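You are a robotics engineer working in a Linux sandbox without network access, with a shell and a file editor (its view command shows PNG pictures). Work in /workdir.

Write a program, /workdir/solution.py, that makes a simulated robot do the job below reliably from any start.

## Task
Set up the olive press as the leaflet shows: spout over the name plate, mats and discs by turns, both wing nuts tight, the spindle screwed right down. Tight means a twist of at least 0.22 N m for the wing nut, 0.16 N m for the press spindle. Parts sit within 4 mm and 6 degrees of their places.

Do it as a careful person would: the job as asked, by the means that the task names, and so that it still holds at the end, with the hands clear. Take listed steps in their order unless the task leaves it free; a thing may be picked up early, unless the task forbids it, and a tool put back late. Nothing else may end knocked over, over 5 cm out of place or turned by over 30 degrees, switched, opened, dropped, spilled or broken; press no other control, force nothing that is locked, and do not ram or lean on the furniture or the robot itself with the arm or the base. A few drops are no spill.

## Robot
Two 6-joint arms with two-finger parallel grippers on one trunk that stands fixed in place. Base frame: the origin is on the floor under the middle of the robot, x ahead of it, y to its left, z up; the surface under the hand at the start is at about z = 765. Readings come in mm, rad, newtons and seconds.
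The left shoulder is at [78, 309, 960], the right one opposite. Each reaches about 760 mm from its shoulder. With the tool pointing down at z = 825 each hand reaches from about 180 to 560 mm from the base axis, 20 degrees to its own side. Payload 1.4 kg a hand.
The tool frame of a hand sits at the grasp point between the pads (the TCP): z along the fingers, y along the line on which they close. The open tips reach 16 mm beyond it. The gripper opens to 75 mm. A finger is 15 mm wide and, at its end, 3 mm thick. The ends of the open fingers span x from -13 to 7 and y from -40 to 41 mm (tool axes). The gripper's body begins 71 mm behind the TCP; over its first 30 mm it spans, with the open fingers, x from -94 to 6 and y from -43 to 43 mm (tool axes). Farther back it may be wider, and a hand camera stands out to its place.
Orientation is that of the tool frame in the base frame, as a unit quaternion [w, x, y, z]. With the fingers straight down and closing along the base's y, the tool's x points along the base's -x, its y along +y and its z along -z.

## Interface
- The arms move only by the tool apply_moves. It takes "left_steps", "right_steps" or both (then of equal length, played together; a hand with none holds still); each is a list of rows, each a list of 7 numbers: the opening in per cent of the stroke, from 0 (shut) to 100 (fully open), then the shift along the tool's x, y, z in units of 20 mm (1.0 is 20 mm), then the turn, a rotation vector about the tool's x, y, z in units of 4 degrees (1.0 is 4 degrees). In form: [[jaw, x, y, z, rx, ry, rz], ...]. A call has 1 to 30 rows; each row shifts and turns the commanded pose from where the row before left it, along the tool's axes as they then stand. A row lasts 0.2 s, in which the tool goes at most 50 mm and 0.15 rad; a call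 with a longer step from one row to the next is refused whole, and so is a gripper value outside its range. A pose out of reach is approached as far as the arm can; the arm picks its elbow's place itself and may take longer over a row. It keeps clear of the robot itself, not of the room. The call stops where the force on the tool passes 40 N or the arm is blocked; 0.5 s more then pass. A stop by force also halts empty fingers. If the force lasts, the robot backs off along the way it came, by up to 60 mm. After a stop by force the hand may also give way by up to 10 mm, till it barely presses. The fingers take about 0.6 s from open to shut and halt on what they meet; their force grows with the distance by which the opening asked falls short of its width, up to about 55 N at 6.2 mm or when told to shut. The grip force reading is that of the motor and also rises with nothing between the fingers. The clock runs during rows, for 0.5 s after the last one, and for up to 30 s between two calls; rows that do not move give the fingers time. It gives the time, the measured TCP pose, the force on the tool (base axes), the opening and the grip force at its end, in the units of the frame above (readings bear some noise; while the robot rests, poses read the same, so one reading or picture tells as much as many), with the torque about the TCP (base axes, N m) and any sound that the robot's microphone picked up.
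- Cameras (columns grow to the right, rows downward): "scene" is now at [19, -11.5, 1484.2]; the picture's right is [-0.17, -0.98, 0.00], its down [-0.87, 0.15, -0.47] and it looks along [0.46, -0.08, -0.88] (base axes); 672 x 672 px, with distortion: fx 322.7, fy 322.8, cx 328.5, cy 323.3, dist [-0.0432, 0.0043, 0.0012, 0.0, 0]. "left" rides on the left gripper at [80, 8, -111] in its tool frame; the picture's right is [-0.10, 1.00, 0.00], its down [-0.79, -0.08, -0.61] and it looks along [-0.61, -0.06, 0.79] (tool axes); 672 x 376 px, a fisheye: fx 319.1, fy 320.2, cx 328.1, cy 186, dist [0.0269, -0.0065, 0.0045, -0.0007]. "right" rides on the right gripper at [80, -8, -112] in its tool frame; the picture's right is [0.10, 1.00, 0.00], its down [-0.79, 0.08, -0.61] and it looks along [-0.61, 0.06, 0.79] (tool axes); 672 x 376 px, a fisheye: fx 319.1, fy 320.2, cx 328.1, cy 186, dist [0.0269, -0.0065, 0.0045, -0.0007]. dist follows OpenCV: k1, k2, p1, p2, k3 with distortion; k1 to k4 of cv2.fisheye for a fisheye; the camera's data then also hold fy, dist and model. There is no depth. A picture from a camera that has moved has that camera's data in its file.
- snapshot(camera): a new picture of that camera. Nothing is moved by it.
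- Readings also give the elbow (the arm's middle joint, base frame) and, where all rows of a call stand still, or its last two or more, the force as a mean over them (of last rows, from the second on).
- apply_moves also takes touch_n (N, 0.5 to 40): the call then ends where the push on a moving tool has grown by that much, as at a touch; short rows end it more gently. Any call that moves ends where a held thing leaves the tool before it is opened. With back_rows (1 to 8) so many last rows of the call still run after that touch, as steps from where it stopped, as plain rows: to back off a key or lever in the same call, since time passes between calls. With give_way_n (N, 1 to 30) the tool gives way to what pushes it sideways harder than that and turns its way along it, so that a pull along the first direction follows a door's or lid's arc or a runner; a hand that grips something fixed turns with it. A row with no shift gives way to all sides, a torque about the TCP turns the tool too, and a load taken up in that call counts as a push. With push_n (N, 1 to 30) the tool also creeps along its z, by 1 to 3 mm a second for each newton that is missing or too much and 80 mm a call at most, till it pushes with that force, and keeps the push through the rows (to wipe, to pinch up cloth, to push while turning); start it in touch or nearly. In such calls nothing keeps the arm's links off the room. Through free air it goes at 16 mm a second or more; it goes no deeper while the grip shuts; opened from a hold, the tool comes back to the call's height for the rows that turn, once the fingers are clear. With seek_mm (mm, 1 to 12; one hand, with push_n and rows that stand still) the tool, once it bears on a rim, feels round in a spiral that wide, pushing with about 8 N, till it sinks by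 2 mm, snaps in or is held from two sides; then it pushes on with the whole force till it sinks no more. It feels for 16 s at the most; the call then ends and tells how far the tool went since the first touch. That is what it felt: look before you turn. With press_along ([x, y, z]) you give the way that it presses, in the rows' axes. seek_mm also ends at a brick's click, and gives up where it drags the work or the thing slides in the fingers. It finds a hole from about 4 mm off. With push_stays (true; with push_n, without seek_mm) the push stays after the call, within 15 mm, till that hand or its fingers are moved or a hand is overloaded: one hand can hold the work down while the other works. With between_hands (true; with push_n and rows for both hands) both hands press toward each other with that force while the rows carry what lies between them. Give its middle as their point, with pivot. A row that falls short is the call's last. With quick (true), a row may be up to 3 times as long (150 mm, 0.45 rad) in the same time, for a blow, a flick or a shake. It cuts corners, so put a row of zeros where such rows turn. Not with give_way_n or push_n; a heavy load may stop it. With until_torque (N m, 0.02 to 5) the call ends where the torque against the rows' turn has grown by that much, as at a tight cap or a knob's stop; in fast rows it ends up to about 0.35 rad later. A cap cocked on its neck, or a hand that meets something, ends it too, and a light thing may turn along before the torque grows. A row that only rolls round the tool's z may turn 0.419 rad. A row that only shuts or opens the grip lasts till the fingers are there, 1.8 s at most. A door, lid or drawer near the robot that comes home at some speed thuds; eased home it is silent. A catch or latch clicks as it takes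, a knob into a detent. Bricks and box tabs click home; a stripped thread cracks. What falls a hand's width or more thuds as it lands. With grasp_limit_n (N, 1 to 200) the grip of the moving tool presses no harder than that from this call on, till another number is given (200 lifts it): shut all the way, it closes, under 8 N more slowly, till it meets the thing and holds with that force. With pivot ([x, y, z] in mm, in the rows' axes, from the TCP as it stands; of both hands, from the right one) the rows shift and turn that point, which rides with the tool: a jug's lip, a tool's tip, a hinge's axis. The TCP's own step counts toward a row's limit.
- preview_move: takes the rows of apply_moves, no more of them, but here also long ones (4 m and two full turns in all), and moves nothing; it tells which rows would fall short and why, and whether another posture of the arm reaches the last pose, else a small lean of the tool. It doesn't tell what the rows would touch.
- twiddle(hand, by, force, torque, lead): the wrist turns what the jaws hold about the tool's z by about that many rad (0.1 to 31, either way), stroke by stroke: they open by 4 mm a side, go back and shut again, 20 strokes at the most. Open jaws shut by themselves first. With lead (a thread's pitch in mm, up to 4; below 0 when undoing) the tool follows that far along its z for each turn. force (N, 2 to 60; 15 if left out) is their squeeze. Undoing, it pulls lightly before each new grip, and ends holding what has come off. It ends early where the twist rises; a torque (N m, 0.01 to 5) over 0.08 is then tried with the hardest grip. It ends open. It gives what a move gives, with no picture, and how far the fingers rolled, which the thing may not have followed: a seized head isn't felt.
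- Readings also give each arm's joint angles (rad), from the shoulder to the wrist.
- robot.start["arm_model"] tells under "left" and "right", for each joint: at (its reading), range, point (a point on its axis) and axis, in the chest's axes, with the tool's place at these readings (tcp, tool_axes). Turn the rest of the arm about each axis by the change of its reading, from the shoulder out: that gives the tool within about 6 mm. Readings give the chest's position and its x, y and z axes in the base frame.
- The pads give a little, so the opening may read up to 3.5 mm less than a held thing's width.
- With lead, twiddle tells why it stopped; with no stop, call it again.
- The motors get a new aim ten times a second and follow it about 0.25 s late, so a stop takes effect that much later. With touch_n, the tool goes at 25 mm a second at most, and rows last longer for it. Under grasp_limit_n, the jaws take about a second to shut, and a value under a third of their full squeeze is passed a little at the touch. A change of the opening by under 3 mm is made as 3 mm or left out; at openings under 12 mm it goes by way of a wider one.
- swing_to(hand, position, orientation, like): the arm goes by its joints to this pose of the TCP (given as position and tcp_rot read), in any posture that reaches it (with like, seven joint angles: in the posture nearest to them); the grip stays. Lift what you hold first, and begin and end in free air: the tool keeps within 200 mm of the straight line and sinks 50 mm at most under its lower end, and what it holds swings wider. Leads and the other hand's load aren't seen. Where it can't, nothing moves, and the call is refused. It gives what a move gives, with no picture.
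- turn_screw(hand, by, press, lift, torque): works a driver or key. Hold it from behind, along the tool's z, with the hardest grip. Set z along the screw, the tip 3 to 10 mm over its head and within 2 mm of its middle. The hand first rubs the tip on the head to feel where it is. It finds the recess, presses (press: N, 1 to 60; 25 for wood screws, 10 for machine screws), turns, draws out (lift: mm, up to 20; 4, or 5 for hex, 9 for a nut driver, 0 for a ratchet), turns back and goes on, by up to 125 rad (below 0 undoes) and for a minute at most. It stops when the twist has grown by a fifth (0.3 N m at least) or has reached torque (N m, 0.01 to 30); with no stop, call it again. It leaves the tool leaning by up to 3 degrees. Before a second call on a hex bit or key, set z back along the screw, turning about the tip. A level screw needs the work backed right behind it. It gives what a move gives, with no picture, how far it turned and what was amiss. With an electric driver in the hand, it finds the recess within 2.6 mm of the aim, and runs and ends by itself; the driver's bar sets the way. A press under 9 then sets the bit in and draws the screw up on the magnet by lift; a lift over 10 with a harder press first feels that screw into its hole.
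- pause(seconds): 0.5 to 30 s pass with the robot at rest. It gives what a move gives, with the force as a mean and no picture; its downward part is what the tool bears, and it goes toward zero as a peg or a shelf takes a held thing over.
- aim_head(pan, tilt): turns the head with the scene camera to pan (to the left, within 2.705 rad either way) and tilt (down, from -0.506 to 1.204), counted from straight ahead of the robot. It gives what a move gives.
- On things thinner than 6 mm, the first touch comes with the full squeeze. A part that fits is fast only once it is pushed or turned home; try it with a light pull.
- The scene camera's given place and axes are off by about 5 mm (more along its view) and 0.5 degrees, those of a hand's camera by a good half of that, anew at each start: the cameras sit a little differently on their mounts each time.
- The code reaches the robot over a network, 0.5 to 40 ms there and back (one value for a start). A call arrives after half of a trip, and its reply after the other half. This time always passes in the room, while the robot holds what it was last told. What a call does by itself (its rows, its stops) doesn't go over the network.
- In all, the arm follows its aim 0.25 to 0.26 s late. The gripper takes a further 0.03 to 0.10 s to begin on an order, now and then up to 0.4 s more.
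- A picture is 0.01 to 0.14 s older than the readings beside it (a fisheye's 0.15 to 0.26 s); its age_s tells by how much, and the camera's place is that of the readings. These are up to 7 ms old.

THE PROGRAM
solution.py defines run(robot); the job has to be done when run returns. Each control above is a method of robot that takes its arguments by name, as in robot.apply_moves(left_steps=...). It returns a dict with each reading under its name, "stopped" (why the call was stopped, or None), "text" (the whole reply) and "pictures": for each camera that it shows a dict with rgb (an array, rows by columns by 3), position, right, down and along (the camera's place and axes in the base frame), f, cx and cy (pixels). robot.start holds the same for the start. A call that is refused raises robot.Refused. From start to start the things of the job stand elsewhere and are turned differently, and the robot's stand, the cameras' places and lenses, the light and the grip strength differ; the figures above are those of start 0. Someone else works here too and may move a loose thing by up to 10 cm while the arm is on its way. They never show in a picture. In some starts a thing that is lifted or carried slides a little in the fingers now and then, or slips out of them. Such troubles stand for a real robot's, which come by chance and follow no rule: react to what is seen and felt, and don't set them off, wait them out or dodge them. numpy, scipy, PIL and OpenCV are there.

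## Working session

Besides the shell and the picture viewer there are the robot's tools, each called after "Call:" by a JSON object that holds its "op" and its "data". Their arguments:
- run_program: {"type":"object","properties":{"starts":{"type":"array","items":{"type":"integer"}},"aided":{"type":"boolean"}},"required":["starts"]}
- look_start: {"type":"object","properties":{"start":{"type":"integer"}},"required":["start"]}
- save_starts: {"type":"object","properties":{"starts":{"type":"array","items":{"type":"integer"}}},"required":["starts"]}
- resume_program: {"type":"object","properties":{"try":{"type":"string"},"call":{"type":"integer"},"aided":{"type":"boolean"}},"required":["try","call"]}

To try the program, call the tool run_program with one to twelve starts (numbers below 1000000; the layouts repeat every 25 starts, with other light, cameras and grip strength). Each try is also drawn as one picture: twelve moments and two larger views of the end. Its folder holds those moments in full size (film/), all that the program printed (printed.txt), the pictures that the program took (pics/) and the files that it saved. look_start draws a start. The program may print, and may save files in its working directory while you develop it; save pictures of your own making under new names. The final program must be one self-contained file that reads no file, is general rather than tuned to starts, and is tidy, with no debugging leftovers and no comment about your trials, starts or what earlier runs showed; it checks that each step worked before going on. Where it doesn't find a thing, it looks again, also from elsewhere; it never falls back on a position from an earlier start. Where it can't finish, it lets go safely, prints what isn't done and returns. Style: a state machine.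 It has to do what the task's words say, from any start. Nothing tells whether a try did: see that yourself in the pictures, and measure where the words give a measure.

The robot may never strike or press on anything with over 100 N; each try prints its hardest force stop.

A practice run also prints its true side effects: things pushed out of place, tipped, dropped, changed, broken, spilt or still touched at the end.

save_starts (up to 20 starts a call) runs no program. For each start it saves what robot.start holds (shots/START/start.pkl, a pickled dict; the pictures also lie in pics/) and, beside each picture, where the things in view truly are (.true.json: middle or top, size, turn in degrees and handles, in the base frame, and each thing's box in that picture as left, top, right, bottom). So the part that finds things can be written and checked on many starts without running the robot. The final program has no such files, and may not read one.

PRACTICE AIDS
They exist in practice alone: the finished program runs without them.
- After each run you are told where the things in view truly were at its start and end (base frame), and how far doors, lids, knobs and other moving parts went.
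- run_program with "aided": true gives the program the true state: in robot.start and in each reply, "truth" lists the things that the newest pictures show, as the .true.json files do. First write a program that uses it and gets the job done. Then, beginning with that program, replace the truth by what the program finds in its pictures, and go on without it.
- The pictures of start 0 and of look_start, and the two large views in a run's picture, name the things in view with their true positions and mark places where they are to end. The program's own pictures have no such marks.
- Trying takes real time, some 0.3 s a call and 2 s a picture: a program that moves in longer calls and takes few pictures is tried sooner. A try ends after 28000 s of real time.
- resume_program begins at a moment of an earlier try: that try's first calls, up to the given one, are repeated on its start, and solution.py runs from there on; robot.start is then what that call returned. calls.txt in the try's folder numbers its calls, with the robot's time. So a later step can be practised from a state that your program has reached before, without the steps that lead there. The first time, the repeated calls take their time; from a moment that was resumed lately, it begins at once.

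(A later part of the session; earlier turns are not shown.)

```bash
cd /workdir && cat src/40_arm.py src/27_handling.py
```

```text
# ------------------------------------------------------------------ the arms

STIFFNESS = np.array([80e3, 80e3, 80e3, 10e3, 10e3, 10e3])
FRICTION = np.radians([0.1, 0.27, 0.24, 0.24, 0.15, 0.1])
SHAKE = np.radians([0.4, 0.8, -0.8, 0.8, -0.65, 0.65])
TREMOR = (1, -0.85, 0.72, -0.6, 0.5, -0.4, 0.3, -0.2, 0)
# An arm's errors: joint offsets, sag per N m, the pose of its foot, and a rest that depends on the posture.
ERROR_MEAN = np.r_[np.zeros(6), np.radians([0, 0.04, 0.05, 0.3, 1.0, 0]), 0, 0, -1, 0, np.radians(-0.6), 0, np.zeros(6)]
ERROR_SPREAD = np.r_[np.radians([0.3, 0.5, 0.6, 3.0, 1.5, 2.0, 1e-3, 0.05, 0.12, 0.25, 1.0, 1e-3]),
                     13, 6, 2, np.radians([0.25, 0.4, 0.01]), 0.7, 0.7, 0.6, np.radians([0.15, 0.15, 0.15])]
REST = slice(18, 24)


class Arm:
    """One arm: its readings, its errors and the rows that move it."""

    def __init__(self, robot, hand):
        self.robot, self.hand, self.other = robot, hand, None
        self.errors = ERROR_MEAN.copy()
        self.held, self.weight, self.mishaps = None, 0.0, []
        self.q, self.travel, self.known = np.zeros(6), 0.0, (None, None)
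        self.read(robot.start)
        self.command, self.jaw, self.play = self.reading.copy(), STROKE, 0.0
        self.relax()
        self.mount = camera_mount(robot.start["pictures"][hand], self.reading)

    def read(self, reply):
        w, x, y, z = reply[self.hand + "_tcp_rot"]
        self.reading = pose(Rotation.from_quat([x, y, z, w]).as_matrix(), reply[self.hand + "_position"])
        self.opening = reply[self.hand + "_opening"]
        self.force, self.torque = np.array(reply[self.hand + "_wrist_force"]), np.array(reply[self.hand + "_ft_torque"])
        self.angles = a = reply[self.hand + "_joint angles"]
        side = 1 if self.hand == "right" else -1
        q = np.array([side * a[0], a[1], a[3], a[4], side * (np.pi / 2 - a[5]), -side * a[6]])
        self.travel += np.linalg.norm(q - self.q)
        self.q = q

    def shift(self, x):
        self.errors = self.errors + x

    def bend(self, q, errors):
        """By how much the joints truly stand off their readings."""
        T, points, axes = arm_frames(self.hand, q)
        load = np.zeros(6)
        for centre, newtons, n in (((points[1] + points[2]) / 2, 11.8, 2), ((points[2] + points[3]) / 2, 9.8, 3),
                                   (points[4], 4.9, 4), (apply(T, [-35, 0, -100]), 8.8, 6)):
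            lever = (centre - points[:n]) / 1000
            load[:n] += newtons * (lever[:, 0] * axes[:n, 1] - lever[:, 1] * axes[:n, 0])
        return errors[:6] + errors[6:12] * load - [self.play, 0, 0, 0, 0, 0]

    def footing(self, errors):
        foot = pose(p=shoulder(self.hand))
        return nudged(foot, errors[12:18]) @ inv(foot)

    def true_pose(self, q, errors=None):
        """Where the tool truly is when the joints read q."""
        e = self.errors if errors is None else errors
        return self.footing(e) @ arm_frames(self.hand, q + self.bend(q, e))[0] @ nudged(np.eye(4), e[REST])

    @property
    def T(self):
        key = (self.q.tobytes(), self.errors.tobytes(), self.play)
        if key != self.known[0]:
            self.known = (key, self.true_pose(self.q))
        return self.known[1]

    @property
    def grip(self):
        return self.held.local if self.held else np.eye(4)

    def joints(self, T):
        """The readings at which the tool truly is at T, and the spare reach there; rougher for many poses at once."""
        true, spare = joints_for(self.hand, inv(self.footing(self.errors)) @ T @ inv(nudged(np.eye(4), self.errors[REST])))
        q = true - self.errors[:6]
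        for _ in range(2 if T.ndim == 2 else 0):
            q = true - self.bend(q, self.errors)
        return q, spare

    def send(self, postures, **options):
        """Commands these joint angles, one row each."""
        rows, ends = [], []
        for q in postures:
            T = arm_frames(self.hand, np.clip(q, LIMITS[:, 0] + 0.01, LIMITS[:, 1] - 0.01))[0]
            at = before = ends[-1] if ends else self.command
            step = difference(T, before)
            n = int(max(np.linalg.norm(step[:3]) / 48, np.linalg.norm(step[3:]) / 0.145)) + 1
            for k in range(n):
                D = inv(at) @ nudged(before, step * (k + 1) / n)
                shift, turn = D[:3, 3].round(1), np.degrees(rotvec(D[:3, :3])).round(2)
                at = at @ pose(rot(np.radians(turn)), shift)
                ends.append(at)
                rows.append([100 * self.jaw / STROKE, *(shift / 20).tolist(), *(turn / 4).tolist()])
        for i in range(0, len(rows), 30):
            reply = self.robot.apply_moves(**{self.hand + "_steps": rows[i:i + 30]}, **options)
            self.read(reply)
            self.other.read(reply)
            stopped = reply["stopped"] or "out of reach" in reply["text"] and "the %s arm fell short" % self.hand
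            self.command = self.reading.copy() if stopped else ends[i:i + 30][-1]
            self.play = np.radians(0.1) * np.tanh((joints_for(self.hand, self.command)[0][0] - self.q[0]) / 0.002)
            if stopped:
                self.relax()
                raise Interrupted(stopped)

    def restate(self):
        """Gives the robot the commanded pose outright; rows count from it, and a stop leaves it only roughly known."""
        x, y, z, w = Rotation.from_matrix(self.command[:3, :3]).as_quat().tolist()
        with contextlib.suppress(self.robot.Refused):
            self.read(self.robot.swing_to(hand=self.hand, position=self.command[:3, 3].tolist(), orientation=[w, x, y, z],
                                          like=list(self.angles)))

    def relax(self):
        """Takes the place where the arm has got to as its goal."""
        self.goal, self.lead, self.trim = self.q.copy(), np.zeros(6), np.zeros(6)

    def follow(self, postures, shake=0.0, press=0.0, **options):
        """Takes the joints through these angles, leading each by its friction; a dying tremor frees them from it at the end."""
        commands = []
        for q in postures:
            self.lead, self.goal = np.clip(self.lead + (q - self.goal), -FRICTION, FRICTION), q
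            lifting = jacobian(self.hand, q, apply(arm_frames(self.hand, q)[0], self.grip[:3, 3]))[2]
            middle = q + self.trim + lifting * (self.weight - press) / STIFFNESS
            commands.append(middle + self.lead)
        if shake:
            self.lead = np.zeros(6)
            commands += [middle + a * SHAKE for a in TREMOR if abs(a) <= shake]
        self.send(commands, **options)

    @property
    def aim(self):
        return self.true_pose(self.goal)

    def reaches(self, T):
        return ease_of(*self.joints(T)) > -2.5

    def trace(self, poses, **how):
        if not all(map(self.reaches, poses)):
            raise Setback("a pose is out of the %s arm's reach" % self.hand)
        self.follow([self.joints(T)[0] for T in poses], **how)

    def line(self, T, step=10.0, **how):
        start = self.aim
        x = difference(T, start)
        n = int(max(np.linalg.norm(x[:3]), 100 * np.linalg.norm(x[3:])) / step) + 1
        self.trace([nudged(start, x * k / n) for k in range(1, n + 1)], **how)

    def miss(self, T):
        """By how much the tool, or the foot of what it holds, stands off its place for the tool pose T."""
        return ((self.T - T) @ self.grip)[:3, 3]

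    def settle(self, T, within=0.6, tries=4):
        """Brings the tool to T, trimming the command by what is missing."""
        for _ in range(tries):
            self.line(T, 6.0, shake=1.0)
            if np.linalg.norm(self.miss(T) * [1, 1, 0.4]) < within:
                return
            self.trim += 0.35 * (self.goal - self.q)

    def set_jaws(self, opening, **options):
        if opening != self.jaw or options:
            self.jaw = float(opening)
            self.send([joints_for(self.hand, self.command)[0]], **options)

    def bulk(self, q):
        """The hand and the forearm at these joint angles, as things that the other arm keeps clear of."""
        _, points, axes = arm_frames(self.hand, q)
        along = unit(points[3] - points[2])
        forearm = pose(np.column_stack([np.cross(axes[2], along), axes[2], along]), points[2])
        return [Body("hand", HAND_BULK, self.true_pose(q)), Body("forearm", FOREARM_BULK, self.footing(self.errors) @ forearm)]

    def view(self):
        view = View(self.robot.snapshot(camera=self.hand)["pictures"][self.hand])
        T = self.T
        view.T = T @ self.mount
        side = 1 if self.hand == "right" else -1
        rack = block_corners((6, -20), (-side * (self.opening / 2 + 20), side * (36 - self.opening / 2)), (-64, -80))
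        for corners in (*finger_corners(self.opening), rack, block_corners((5, -90), (-40, 0, 40), (-73, -120))):
            view.cover(apply(T, corners))
        return view

    def slope(self, local):
        """How the pose of something on the tool changes with each of the arm's errors."""
        T = self.T @ local
        steps = np.diag(ERROR_SPREAD * 0.01)
        return np.array([difference(self.true_pose(self.q, self.errors + d) @ local, T) / d.sum() for d in steps]).T


# ------------------------------------------------------------------ how each part lies and is held

Grip = collections.namedtuple("Grip", "T width cost firmness", defaults=(0.0, 0.0))
Rest = collections.namedtuple("Rest", "T evidence period step steady", defaults=(1, 1, True))
Part = collections.namedtuple("Part", "weight squeeze tint turns rests grips twist reluctance", defaults=(0, 0.0))
Thread = collections.namedtuple("Thread", "lead length torque grips")
Step = collections.namedtuple("Step", "name y z onto mouth drop", defaults=(0.0,))

ROUND, TWOFOLD = headings(0, 360, 10), headings(0, 360, 180)
SHALLOW = ((PAD, 0.0), ((1.0, 0.0, 9.5), 2.0), ((4.0, 0.0, 10.5), 4.0))
# Colours beside the felt's, as logarithms of red over green and green over blue, and how far each may be off.
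STEEL, WOOD, STRAW, BRASS = (-0.01, -0.05, 0.13, 0.17), (0.22, 0.27, 0.15, 0.22), (0.15, 0.25, 0.13, 0.17), (0.26, 0.7, 0.18, 0.32)


def tipped(about_x, about_y, middle):
    """The turn of a part about a point of its axis, in degrees."""
    return raised(pose(rot(np.radians([about_x, about_y, 0]))) @ pose(p=-middle * UP), middle)


def lying(about_x, about_y, middle, height):
    return raised(tipped(about_x, about_y, middle), height - middle)


def round_grips(width, heights, ways=(0,)):
    return [Grip(grasp((0, 0, z), heading, pitch), width, 0.5 * abs(z - heights[0]) + 0.05 * pitch)
            for z in heights for heading in ways for pitch in range(0, 51, 5)]


def pin_grips():
    return [Grip(grasp((0, 0, 52), 0, pitch, pad=pad), 12, cost + 0.04 * pitch)
            for pitch in range(20, 101, 5) for pad, cost in SHALLOW]


def block_grips():
    return round_grips(55.5, (14,)) + [Grip(grasp((0, 0, 12), 0, pitch), 55.5, 3) for pitch in range(60, 360, 10)]


def beam_grips():
    return [Grip(tipped(0, face, 10) @ grasp((0, y, z), 90, pitch), width, cost + (y / 45) ** 2 + 0.02 * abs(pitch - 20))
            for face, z, width, cost in ((0, 12, 32, 0), (90, 14, 20, 2), (180, 12, 32, 0), (270, 14, 20, 2))
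            for y in range(-80, 81, 20) for pitch in range(-30, 81, 10)]


def nut_grips(pitches, ends_cost):
    return [Grip(grasp((0, 0, z), heading, pitch), width, cost + 0.05 * abs(pitch), firmness) for pitch in pitches
            for z, heading, width, cost, firmness in ((12, 22.5, 19.5, 0, 0.7), (12, -22.5, 19.5, 0, 1), (16.5, 90, 41, ends_cost, 0))]


def fallen_nut_grips():
    return [Grip(grasp((0, 0, 15), 90, pitch, pad=pad), 41, 8 + cost) for pitch in range(60, 301, 10) for pad, cost in SHALLOW]


def handle_grips(leans):
    hub = [Grip(grasp((0, 0, 52), heading, pitch), 24, 0.1 * abs(heading) + 0.04 * abs(pitch), 1)
           for heading in (0, 15, -15) for pitch in range(-10, 56, 5)]
    clear_of_hub = ((24, -20), (24, -10), (24, 0), (24, 10), (26, 20), (28, 30), (-28, 10), (-26, 20), (-24, 30), (-24, 40), (-24, 50))
    return hub + [Grip(grasp((x, 0, HANDLE_Z), 0, pitch, lean, (-1, 0, 8.5)), 12, 2 + 0.02 * abs(pitch) + 0.02 * abs(lean))
                  for x, pitch in clear_of_hub for lean in leans]


def shaft_grips():
    return [Grip(grasp((0, 0, z), 90 + aside, pitch, pad=(0, 0, 8)), 15, 2 + 0.03 * abs(abs(pitch) - 90) + 0.03 * abs(aside))
            for pitch, z in ((80, 15), (90, 17.5), (100, 21), (110, 24), (120, 25), (-70, 27), (-80, 29), (-90, 31), (-100, 29))
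            for aside in range(-30, 31, 15)]


UPRIGHT = np.eye(4)
PARTS = dict(
    pan=Part(1.8, 40, STEEL, UPRIGHT[None], [Rest(UPRIGHT, 22, 360, 30)], round_grips(58, (17, 18.5), range(0, 360, 15)), 180, 7.0),
    mat=Part(0.25, 25, STRAW, ROUND, [Rest(UPRIGHT, 10)], round_grips(59, (9.5, 11, 12.5))),
    spindle=Part(1.2, 45, STEEL, TWOFOLD, [Rest(UPRIGHT, 10, 180, 10, False), Rest(lying(91, 0, 50, 12.3), 10, 360, 10)],
                 handle_grips(range(-135, 136, 15)) + shaft_grips(), 20, 2.5),
    nut=Part(0.3, 25, BRASS, TWOFOLD, [Rest(UPRIGHT, 4, 180, 15), Rest(lying(95, 0, 6, 9.5), 6, 360, 15)],
             nut_grips(range(-10, 51, 5), 8) + fallen_nut_grips(), 0, 0.7),
    block=Part(0.6, 30, WOOD, ROUND, [Rest(UPRIGHT, 7), Rest(tipped(0, 180, 13), 8), Rest(lying(0, 90, 13, 27.5), 14, 360, 15)],
               block_grips()),
    beam=Part(1.0, 50, WOOD, TWOFOLD,
              [Rest(UPRIGHT, 16, 180, 5), Rest(lying(0, 90, 10, 16), 16, 360, 5), Rest(tipped(0, 180, 10), 16, 180, 5)], beam_grips()),
    disc=Part(1.0, 30, STEEL, ROUND, [Rest(UPRIGHT, 7)], round_grips(59, (5, 7, 8, 9, 10, 11))),
    pin=Part(0.5, 50, STEEL, np.vstack([ROUND, ROUND @ tipped(180, 0, PIN_LENGTH / 2)]),
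             [Rest(UPRIGHT, 12, steady=False), Rest(lying(0, 90, PIN_LENGTH / 2, 6), 20, 180, 10)], pin_grips()))
THREADS = dict(nut=Thread(1.5, 9.0, 0.47, nut_grips(range(20, 56, 5), 0)), spindle=Thread(4.6, 25.0, 0.42, handle_grips(range(-60, 61, 15))))

# The leaflet's order: each part's seat over the base, the thing that it goes onto, the height of that one's mouth,
# and how far over its seat the part is let go.
STEPS = (Step("pan", 0, 32.4, "base", 38), Step("pin", 0, 35.9, "pan", PAN_PLATFORM),
         Step("mat", 0, 46.4, "pin", PIN_LENGTH, 2), Step("disc", 0, 59.4, "pin", PIN_LENGTH, 6),
         Step("mat", 0, 64.4, "pin", PIN_LENGTH, 2), Step("disc", 0, 77.4, "pin", PIN_LENGTH, 6),
         Step("mat", 0, 82.4, "pin", PIN_LENGTH, 2), Step("block", 0, 95.4, "pin", PIN_LENGTH),
         Step("beam", 0, POST_SHOULDER, "base", POST_TOP), Step("nut", POST_Y, 161, "base", POST_TOP),
         Step("nut", -POST_Y, 161, "base", POST_TOP), Step("spindle", 0, 146.5, "beam", 20))
```

```bash
cd /workdir && cat src/50_world.py src/55_find.py src/60_plan.py
```

```text
# ------------------------------------------------------------------ what is known of the room

def about(point, origin, cov):
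    """The covariance of a pose at origin whose turns, as given in cov, are about another point."""
    L = np.eye(6)
    L[:3, 3:] = np.cross(np.eye(3), np.subtract(origin, point)).T
    return L @ cov @ L.T


def slippage(grip, size):
    """The covariance of a thing's slip between the pads."""
    return about((1, 0, 7), grip[:3, 3], np.diag(np.r_[1, 0.3, 1, np.radians([0.7, 2, 1.2])] ** 2) * size ** 2)


class World:
    """One Kalman filter over the arms' errors and the poses of the things on the table."""

    def __init__(self, arms):
        self.arms, self.members, self.cov = list(arms), [], np.zeros((0, 0))
        for arm in arms:
            cov, H = np.diag(ERROR_SPREAD ** 2), arm.slope(np.eye(4))[:3]
            self.add(arm, cov - cov @ H.T @ np.linalg.solve(H @ cov @ H.T + 25 * np.eye(3), H @ cov))

    @property
    def bodies(self):
        return [m for m, _ in self.members if isinstance(m, Body)]

    def named(self, *names):
        return [b for b in self.bodies if b.name in names]

    def others(self, *bodies):
        return [b for b in self.bodies if b not in bodies]

    def rows(self, member):
        first = 0
        for m, size in self.members:
            if m is member:
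                return np.arange(first, first + size)
            first += size
        return np.zeros(0, int)

    def add(self, member, cov):
        self.remove(member)
        self.members.append((member, len(cov)))
        self.cov = block_diag(self.cov, cov)

    def add_all(self, bodies, cov):
        self.members += [(body, 6) for body in bodies]
        self.cov = block_diag(self.cov, cov)

    def remove(self, member):
        rows = self.rows(member)
        self.cov = np.delete(np.delete(self.cov, rows, 0), rows, 1)
        self.members = [entry for entry in self.members if entry[0] is not member]

    def loosen(self, member, cov):
        rows = self.rows(member)
        self.cov[np.ix_(rows, rows)] += cov

    def attach(self, body, arm, grip, cov):
        body.holder, body.local, arm.held = arm, grip, body
        self.add(body, cov)

    def detach(self, arm, cov):
        body, T = arm.held, arm.held.T
        body.holder, body.local, arm.held, arm.weight = None, T, None, 0.0
        self.add(body, cov)

    def forget_rest(self, arm):
        """Lets the posture's share of the arm's errors fade as the arm travels."""
        kept, arm.travel = np.exp(-0.02 - arm.travel / 1.0), 0.0
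        rows = self.rows(arm)[REST]
        arm.errors[REST] *= kept
        self.cov[rows] *= kept
        self.cov[:, rows] *= kept
        self.cov[rows, rows] += (1 - kept ** 2) * ERROR_SPREAD[REST] ** 2

    def absorb(self, arm, view, bodies, widely=False):
        """Corrects the arm's errors and the poses by those of the bodies that the picture confirms."""
        view.T = arm.T @ arm.mount
        outline = Outline(view, bodies, self.others(*bodies))
        bodies = [b for b, amount in zip(bodies, np.bincount(outline.owner, outline.weight, len(bodies))) if amount > 6]
        while bodies:
            H = np.zeros((6 + 6 * len(bodies), len(self.cov)))
            H[:6, self.rows(arm)] = arm.slope(arm.mount)
            for i, body in enumerate(bodies):
                H[6 * i + 6:6 * i + 12, self.rows(body)] = body.axes
                if body.holder:
                    H[6 * i + 6:6 * i + 12, self.rows(body.holder)] = body.holder.slope(body.local)
            before = H @ self.cov @ H.T + block_diag(spread(0.25, 0.25, 0.08, 0.08), *map(view.doubt, bodies))
            blur = max(np.sqrt(np.trace(before[3:6, 3:6])) * view.focal[0], 1.5 * np.sqrt(np.diag(before)[6:].max()))
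            means, others = [m.T for m in (view, *bodies)], self.others(*bodies)
            outline, copies, reaches = Outline(view, bodies, others), [b.copy() for b in bodies], [4, 3, 2]
            if widely:
                copies[0].shift(snap(view, outline, bodies[0].p, np.linalg.inv(np.linalg.inv(before)[6:, 6:])))
            elif blur < 6:
                view.T = nudged(view.T, -snap(view, outline, view.T[:3, 3], before[:6, :6] + spread(1.5, 1.5, 0.3, 0.3)))
            else:
                reaches = [r for r in (40, 24, 14, 8) if r < 4 * blur] + [5, 3, 2]
            share, amount, after = fit(view, copies, before, others, reaches, means)
            view.seen.update(zip(bodies, zip(share, amount)))
            if share.min() > CONFIRMED:
                change = np.concatenate([difference(m.T, T) for m, T in zip((view, *copies), means)])
                gain = np.linalg.solve(before, H @ self.cov).T
                self.cov -= gain @ (before - after) @ gain.T
                self.cov = (self.cov + self.cov.T) / 2
                for member, _ in self.members:
                    member.shift(gain[self.rows(member)] @ change)
            view.T = arm.T @ arm.mount
            bodies = [b for b, s in zip(bodies, share) if share.min() <= CONFIRMED < s]

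    def look(self, arm, doubtful=(), twist=0):
        """Takes a picture and learns from it. Doubtful bodies are sought widely; the first may be twisted by so many degrees."""
        self.forget_rest(arm)
        view = arm.view()
        for corners in hull_at(round(arm.other.opening)).pieces:
            view.cover(apply(arm.other.T, corners))
        pitch = self.rows(arm)[3]
        if self.cov[pitch, pitch] > np.radians(1.0) ** 2:
            self.absorb(arm, view, self.named("tray", "base"))
        self.absorb(arm, view, self.others(*doubtful))
        if twist:
            retwist([view], doubtful[0], twist, self.others(doubtful[0]))
        for body in doubtful:
            self.allow_leap(view, body)
            self.absorb(arm, view, [body], widely=True)
        return view

    def allow_leap(self, view, body):
        """Gives up a body's known pose if the picture speaks clearly for one well off it, as after a slip or a push."""
        leap = slippage(body.local, 3.5) if body.holder else spread(1, 1.5, 5, 4) if body.name == "pin" else spread(3.5, 2, 3.5, 7)
        others, wide = self.others(body), body.axes @ leap @ body.axes.T
        share, amount, _ = fit_one(view, body.copy(), wide / 25, others, (4, 3, 2))
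        if amount > 15:
            far = body.copy(nudged(body.T, snap(view, Outline(view, [body], others), body.p, wide)))
            far_share, far_amount, _ = fit_one(view, far, wide, others, (4, 3, 2))
            gain = (far_share - CONFIRMED) * far_amount - (share - CONFIRMED) * amount
            if gain > 4.5 and far_share > max(share + 0.08, CONFIRMED + 0.05):
                self.loosen(body, leap)


# ------------------------------------------------------------------ finding things

LOOSE, PERCHED, SOCKETED = spread(6, 8, 10, 8), spread(3, 5, 6, 8), spread(1, 0.2, 1.5, 8)


def find_furniture(view):
    """The base, the trays and the leaflet in the head camera's picture, with their joint covariance."""
    maps, found = EdgeMaps(view), []
    for name, stances, count in (("base", headings(-90, 91, 6), 1), ("tray", headings(-135, 45, 4), 2),
                                 ("leaflet", headings(-45, 46, 3), 1)):
        pattern = Body(name, SHAPES[name], np.eye(4))
        tries = [pattern.copy(T) for T in maps.candidates(pattern, stances, tiles((200, -550), (790, 550), 300), 300, 9)]
        shares = {b: fit_one(view, b, spread(8, 6, 0.5, 3), found[:1], (6, 4, 3, 2))[0] for b in tries}
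        for body in sorted(tries, key=lambda b: -shares[b]):
            same = [b for b in found if b.name == name]
            if shares[body] > 0.42 and len(same) < count and all(np.linalg.norm(body.p - b.p) > 230 for b in same):
                found.append(body)
        if name != "leaflet" and sum(b.name == name for b in found) < count:
            return None
    for body in found:
        body.T = turned(yaw_of(body.T), [*body.p[:2], TABLE])
    cov = block_diag(spread(5, 7, 0.5, 0.5), *[spread(25, 0.05, 0.02, 4)] * len(found))
    return found, fit(view, found, cov, reaches=(6, 4, 3, 2))[2][6:, 6:] + block_diag(*[spread(1, 0.01, 0.01, 0.3)] * len(found))


class Search:
    """The pictures taken in search of missing parts; these may be as they were lost, or on perches on the press."""

    def __init__(self, world, lost, perches):
        self.world, self.lost, self.perches = world, lost, perches
        self.views, self.eyes, self.maps, self.leads = [], [], {}, {}
        middles = np.array([b.p[:2] for b in world.named("tray", "base")])
        self.bounds = middles.min(0) - (210, 250), middles.max(0) + (170, 250)
        self.ground = np.array(tiles(*self.bounds, 25))
        self.need = 0.1 + sum(np.exp(-np.sum((self.ground - b.p)[:, :2] ** 2, 1) / 140 ** 2) for b in lost or world.named("tray"))

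    def covered(self, view):
        return view.shows(view.project(self.ground)) * np.clip(2.2 - np.linalg.norm(self.ground - view.T[:3, 3], axis=1) / 240, 0, 1)

    def add(self, view):
        self.need *= 1 - 0.6 * self.covered(view)
        self.eyes.append(view.T[:3, 3])
        self.maps.clear()
        felt = np.vstack([view.tints(tray) for tray in self.world.named("tray")])
        if len(felt) > 10:
            view.felt = np.median(felt, 0)
            known = Outline(view, self.world.named("base"), self.world.named(*PARTS))
            cv2.polylines(view.free, np.int32(known.uv[:, None] + known.run[:, None] * [[-3], [3]] + 0.5), False, 0, 2)
            self.views.append(view)

    def overlooks(self, sample_view):
        """Arms and tool poses over and between the trays, those first that show the most ground still to be searched."""
        middles = np.array([b.p[:2] for b in self.world.named("tray")])
        view, found = copy.copy(sample_view), []
        for arm, spot, heading, pitch in itertools.product(
                self.world.arms, tiles(middles.min(0) - (230, 120), middles.max(0) + (70, 120), 50), (-30, 0, 30), (0, 20)):
            T = grasp(spot + 165 * UP, heading, pitch)
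            view.T = T @ arm.mount
            if effort(arm, T[None])[0] < 2 and all(np.linalg.norm(view.T[:3, 3] - eye) > 70 for eye in self.eyes):
                found.append((self.covered(view) @ self.need, arm, T))
        return [(arm, T) for _, arm, T in sorted(found, key=lambda f: -f[0])]

    def leads_in(self, view, name):
        """Poses in which the view may show such a part, each with the evidence that it needs and its covariance."""
        if view not in self.maps:
            self.maps[view] = EdgeMaps(view)
        base, pattern, upright = self.world.named("base")[0], Body(name, SHAPES[name], np.eye(4)), PARTS[name].rests[0]
        centres = [c + (FELT + 3) * UP for c in tiles(*self.bounds, 130)] + list(apply(base.T, [(0, y, BASE_TOP) for y in (-50, 50)]))
        centres = [c for c in centres if np.linalg.norm(c - view.T[:3, 3]) < 450
                   and view.shows(view.project(np.array(tiles(c[:2] - 65, c[:2] + 65, 30)))).mean() > 0.15]
        for rest in PARTS[name].rests:
            stances = headings(0, rest.period, rest.step, rest.T)
            for T in self.maps[view].candidates(pattern, stances, centres, 130, 6, lambda b: self.colour_share(b, [view]) > 0.2):
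                yield T, rest.evidence, LOOSE
        yield from ((b.T, upright.evidence, LOOSE) for b in self.lost if b.name == name)
        stands = [(apply(b.T, b.shape.sockets[name]), 2.5, SOCKETED) for b in self.world.named("tray") if name in b.shape.sockets]
        for foot, evidence, cov in stands + [(foot, upright.evidence, PERCHED) for foot in self.perches.get(name, ())]:
            stances = [pattern.copy(moved(T, foot)) for T in headings(0, upright.period, 10)]
            yield likeliest([view], stances, self.world.bodies).T, evidence, cov

    def colour_share(self, body, views):
        tint = np.array(PARTS[body.name].tint)
        tints = np.vstack([view.tints(body, self.world.bodies) - view.felt for view in views])
        return np.sum(np.linalg.norm((tints - tint[:2]) / tint[2:], axis=1) < 1) / (len(tints) + 5)

    def weigh(self, body, first, needed, cov):
        """Fits a lead in all views near it; gives its merit, over 1 if it is sure, and its covariance."""
        others = self.world.bodies
        views = sorted((v for v in self.views if v is first or np.linalg.norm(body.p - v.T[:3, 3]) < 520),
                       key=lambda v: (v is not first) * np.linalg.norm(body.p - v.T[:3, 3]))
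        for view in views:
            trial = body.copy()
            share, amount, after = fit_one(view, trial, cov + spread(0.5, 0.2, 0.3, 0.3), others, (8, 5, 3, 2))
            if share > 0.25 and amount > 8:
                body.T, cov = trial.T, after
            elif view is first:
                return 0.0, cov
        share, amount = np.array([fit_one(v, body.copy(), spread(0.7, 0.7, 1, 1), others, (2,))[:2] for v in views]).T
        colour = self.colour_share(body, views)
        evidence = (share - 0.3) @ amount * min(colour + 0.2, 0.7) * (colour > 0.25)
        return min(evidence / needed, max(10 * share @ amount / (amount.sum() + 3) - 3, 0) ** 4), cov

    def find(self, name, count, least):
        """Adds up to so many parts of this kind, of at least this merit, to the world."""
        found = []
        for view in self.views if count else ():
            if (view, name) not in self.leads:
                self.leads[view, name] = list(self.leads_in(view, name))
            for T, needed, cov in self.leads[view, name]:
                body = Body(name, SHAPES[name], T)
                found.append((*self.weigh(body, view, needed, cov), body))
        for merit, cov, body in sorted(found, key=lambda f: -f[0]):
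            others = self.world.bodies
            if count and merit > least and Room(others).bears(body):
                if name == "pan":
                    retwist(self.views, body, 180, others, reluctance=0.0)
                if name == "beam":
                    body.T = likeliest(self.views, [body.copy(body.T @ tipped(0, a, 10)) for a in range(0, 360, 15)], others).T
                self.world.add(body, cov + spread(0.7, 0.3, 1, 2))
                count -= 1


# ------------------------------------------------------------------ planning

# Ways out of a tight place: so many steps straight up, then on in this direction.
EXITS = [(0, UP)] + [(lift, unit([np.cos(a), np.sin(a), rise]))
                     for lift, rise in ((0, 1.5), (0, 0.5), (3, 0.3)) for a in np.radians([180, 140, 220, 100, 260, 0])]


class Room:
    """Things to keep clear of."""

    def __init__(self, bodies):
        self.bodies = [(b.shape, inv(b.T)) for b in bodies]
        self.beads = np.vstack([np.c_[apply(b.T, b.shape.beads[:, :3]), b.shape.beads[:, 3]] for b in bodies])
        corners = [apply(b.T, b.shape.beads[:, :3]) for b in bodies]
        self.bounds = [(c.min(0) - 40, c.max(0) + 40) for c in corners]

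    def distances(self, pts, radius=0.0):
        gap = np.minimum(pts[:, 2] - TABLE, 30.0 + radius)
        for (shape, back), (lo, hi) in zip(self.bodies, self.bounds):
            near = np.all((pts > lo) & (pts < hi), 1)
            if near.any():
                gap[near] = np.minimum(gap[near], shape.distance(apply(back, pts[near])))
        return gap - radius

    def distance(self, pts, radius=0.0):
        return self.distances(pts, radius).min()

    def hand_gap(self, T, opening):
        hull = hull_at(round(opening))
        local = (self.beads[:, :3] - T[:3, 3]) @ T[:3, :3]
        near = (local[:, 2] < 50) & (np.abs(local[:, 1]) < 95) & (np.abs(local[:, 0]) < 135)
        return min(self.distance(apply(T, hull.corners)), np.min(hull.distance(local[near]) - self.beads[near, 3], initial=30.0))

    def load_gap(self, shape, T):
        local = (self.beads[:, :3] - T[:3, 3]) @ T[:3, :3]
        near = np.all((local > shape.beads[:, :3].min(0) - 35) & (local < shape.beads[:, :3].max(0) + 35), 1)
        return min(self.distance(apply(T, shape.beads[:, :3]), shape.beads[:, 3]),
                   np.min(shape.distance(local[near]) - self.beads[near, 3], initial=30.0))

    def bears(self, body):
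        """Whether a body may rest as it lies: not inside anything, but on something."""
        return np.mean(self.distances(body.core) < 0) < 0.25 and self.load_gap(body.shape, raised(body.T, -8)) < 1

    def gap(self, arm, q):
        """The least distance from the arm at these joint angles, with its load, to anything."""
        T, points = arm.true_pose(q), arm_frames(arm.hand, q)[1]
        links = np.array([points[3], points[4], 0.7 * points[3] + 0.3 * points[2]])
        gap = min(self.hand_gap(T, arm.opening), self.distance(links, 38.0))
        return min(gap, self.load_gap(arm.held.shape, T @ arm.grip)) if arm.held else gap


def route(arm, room, goal):
    """Legs of joint angles that take the arm to the goal pose with room to spare."""
    ends = [(arm.goal, arm.aim), (arm.joints(goal)[0], goal)]
    floors = [min(room.gap(arm, q), 6.0) - 1.0 for q, _ in ends]

    def clear(postures, most):
        for q in postures:
            p = arm.true_pose(q)[:3, 3]
            wanted = min(most, *[f + 0.2 * max(np.linalg.norm(p - T[:3, 3]) - 70, 0) for f, (_, T) in zip(floors, ends)])
            if room.gap(arm, q) < wanted:
                return False
        return True

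    def between(a, b):
        steps = np.linspace(0, 1, int(np.abs((b - a) * [550, 500, 400, 250, 200, 150]).max() / 14) + 3)[1:-1]
        return (a + s * (b - a) for s in sorted(steps, key=lambda s: (s * 7.3) % 1))

    def exits(q, T, most):
        found = [[q]]
        for lift, way in EXITS:
            leg = [q]
            for k in range(1, 17):
                step, spare = arm.joints(moved(T, 15 * (min(k, lift) * UP + max(k - lift, 0) * way)))
                if ease_of(step, spare) < -2.5 * (k < 4) or not clear([step], most):
                    break
                leg = leg + [step]
                if k in (3, 6, 9, 12, 16) and k > lift:
                    found.append(leg)
        return found

    for most in (22.0, 10.0):
        if clear(between(ends[0][0], ends[1][0]), most):
            return [arm.goal], ends[1][0], []
        pairs = sorted(itertools.product(*[exits(q, T, most) for q, T in ends]), key=lambda pair: len(pair[0]) + len(pair[1]))
        for out, back in pairs:
            if clear(between(out[-1], back[-1]), most):
                return out, back[-1], back[-2::-1]
    raise Setback("no free way for the " + arm.hand + " arm")


def sweep(a, b):
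    """Joint angles from a to b, slow at both ends."""
    s = np.linspace(0, 1, int(np.abs(b - a).max() * 13) + 3)[1:]
    return list(a + (s - 0.1 * np.sin(2 * np.pi * s))[:, None] * (b - a))


def travel(arm, room, goal):
    out, over, back = route(arm, room, goal)
    postures = out[1:] + sweep(out[-1], over) + back
    arm.restate()
    arm.trim = np.zeros(6)
    arm.follow(postures + postures[-1:])


def vantages(arm, room, target, eyes):
    """Tool poses with the camera at the workable ones of these places and the target beside or below the fingers."""
    for eye in eyes:
        best = (0.0, None)
        for heading, pitch in itertools.product(range(-90, 91, 10), (0, 10, 20, 30, 40)):
            R = grasp((0, 0, 0), heading, pitch)[:3, :3]
            T = pose(R, eye - R @ arm.mount[:3, 3])
            x, y, z = unit(apply(inv(T @ arm.mount), target))
            across, below = np.degrees(np.arctan2([abs(x), -y], z))
            freedom = min(max(across - 28, below - 6), 50 - across, 27 - below, below + 12)
            if freedom > 2 and ease_of(*joints_for(arm.hand, T)) > 8:
                q, spare = arm.joints(T)
                score = min(freedom, 9) + 0.2 * min(ease_of(q, spare), 25)
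                if score > best[0] and ease_of(q, spare) > 0 and room.gap(arm, q) > 25:
                    best = (score, T)
        if best[1] is not None:
            yield best[1]


def around(target, bearing, rise, distance):
    bearing, rise = np.radians([bearing, rise])
    return target + distance * np.array([np.cos(bearing) * np.cos(rise), np.sin(bearing) * np.cos(rise), np.sin(rise)])
```

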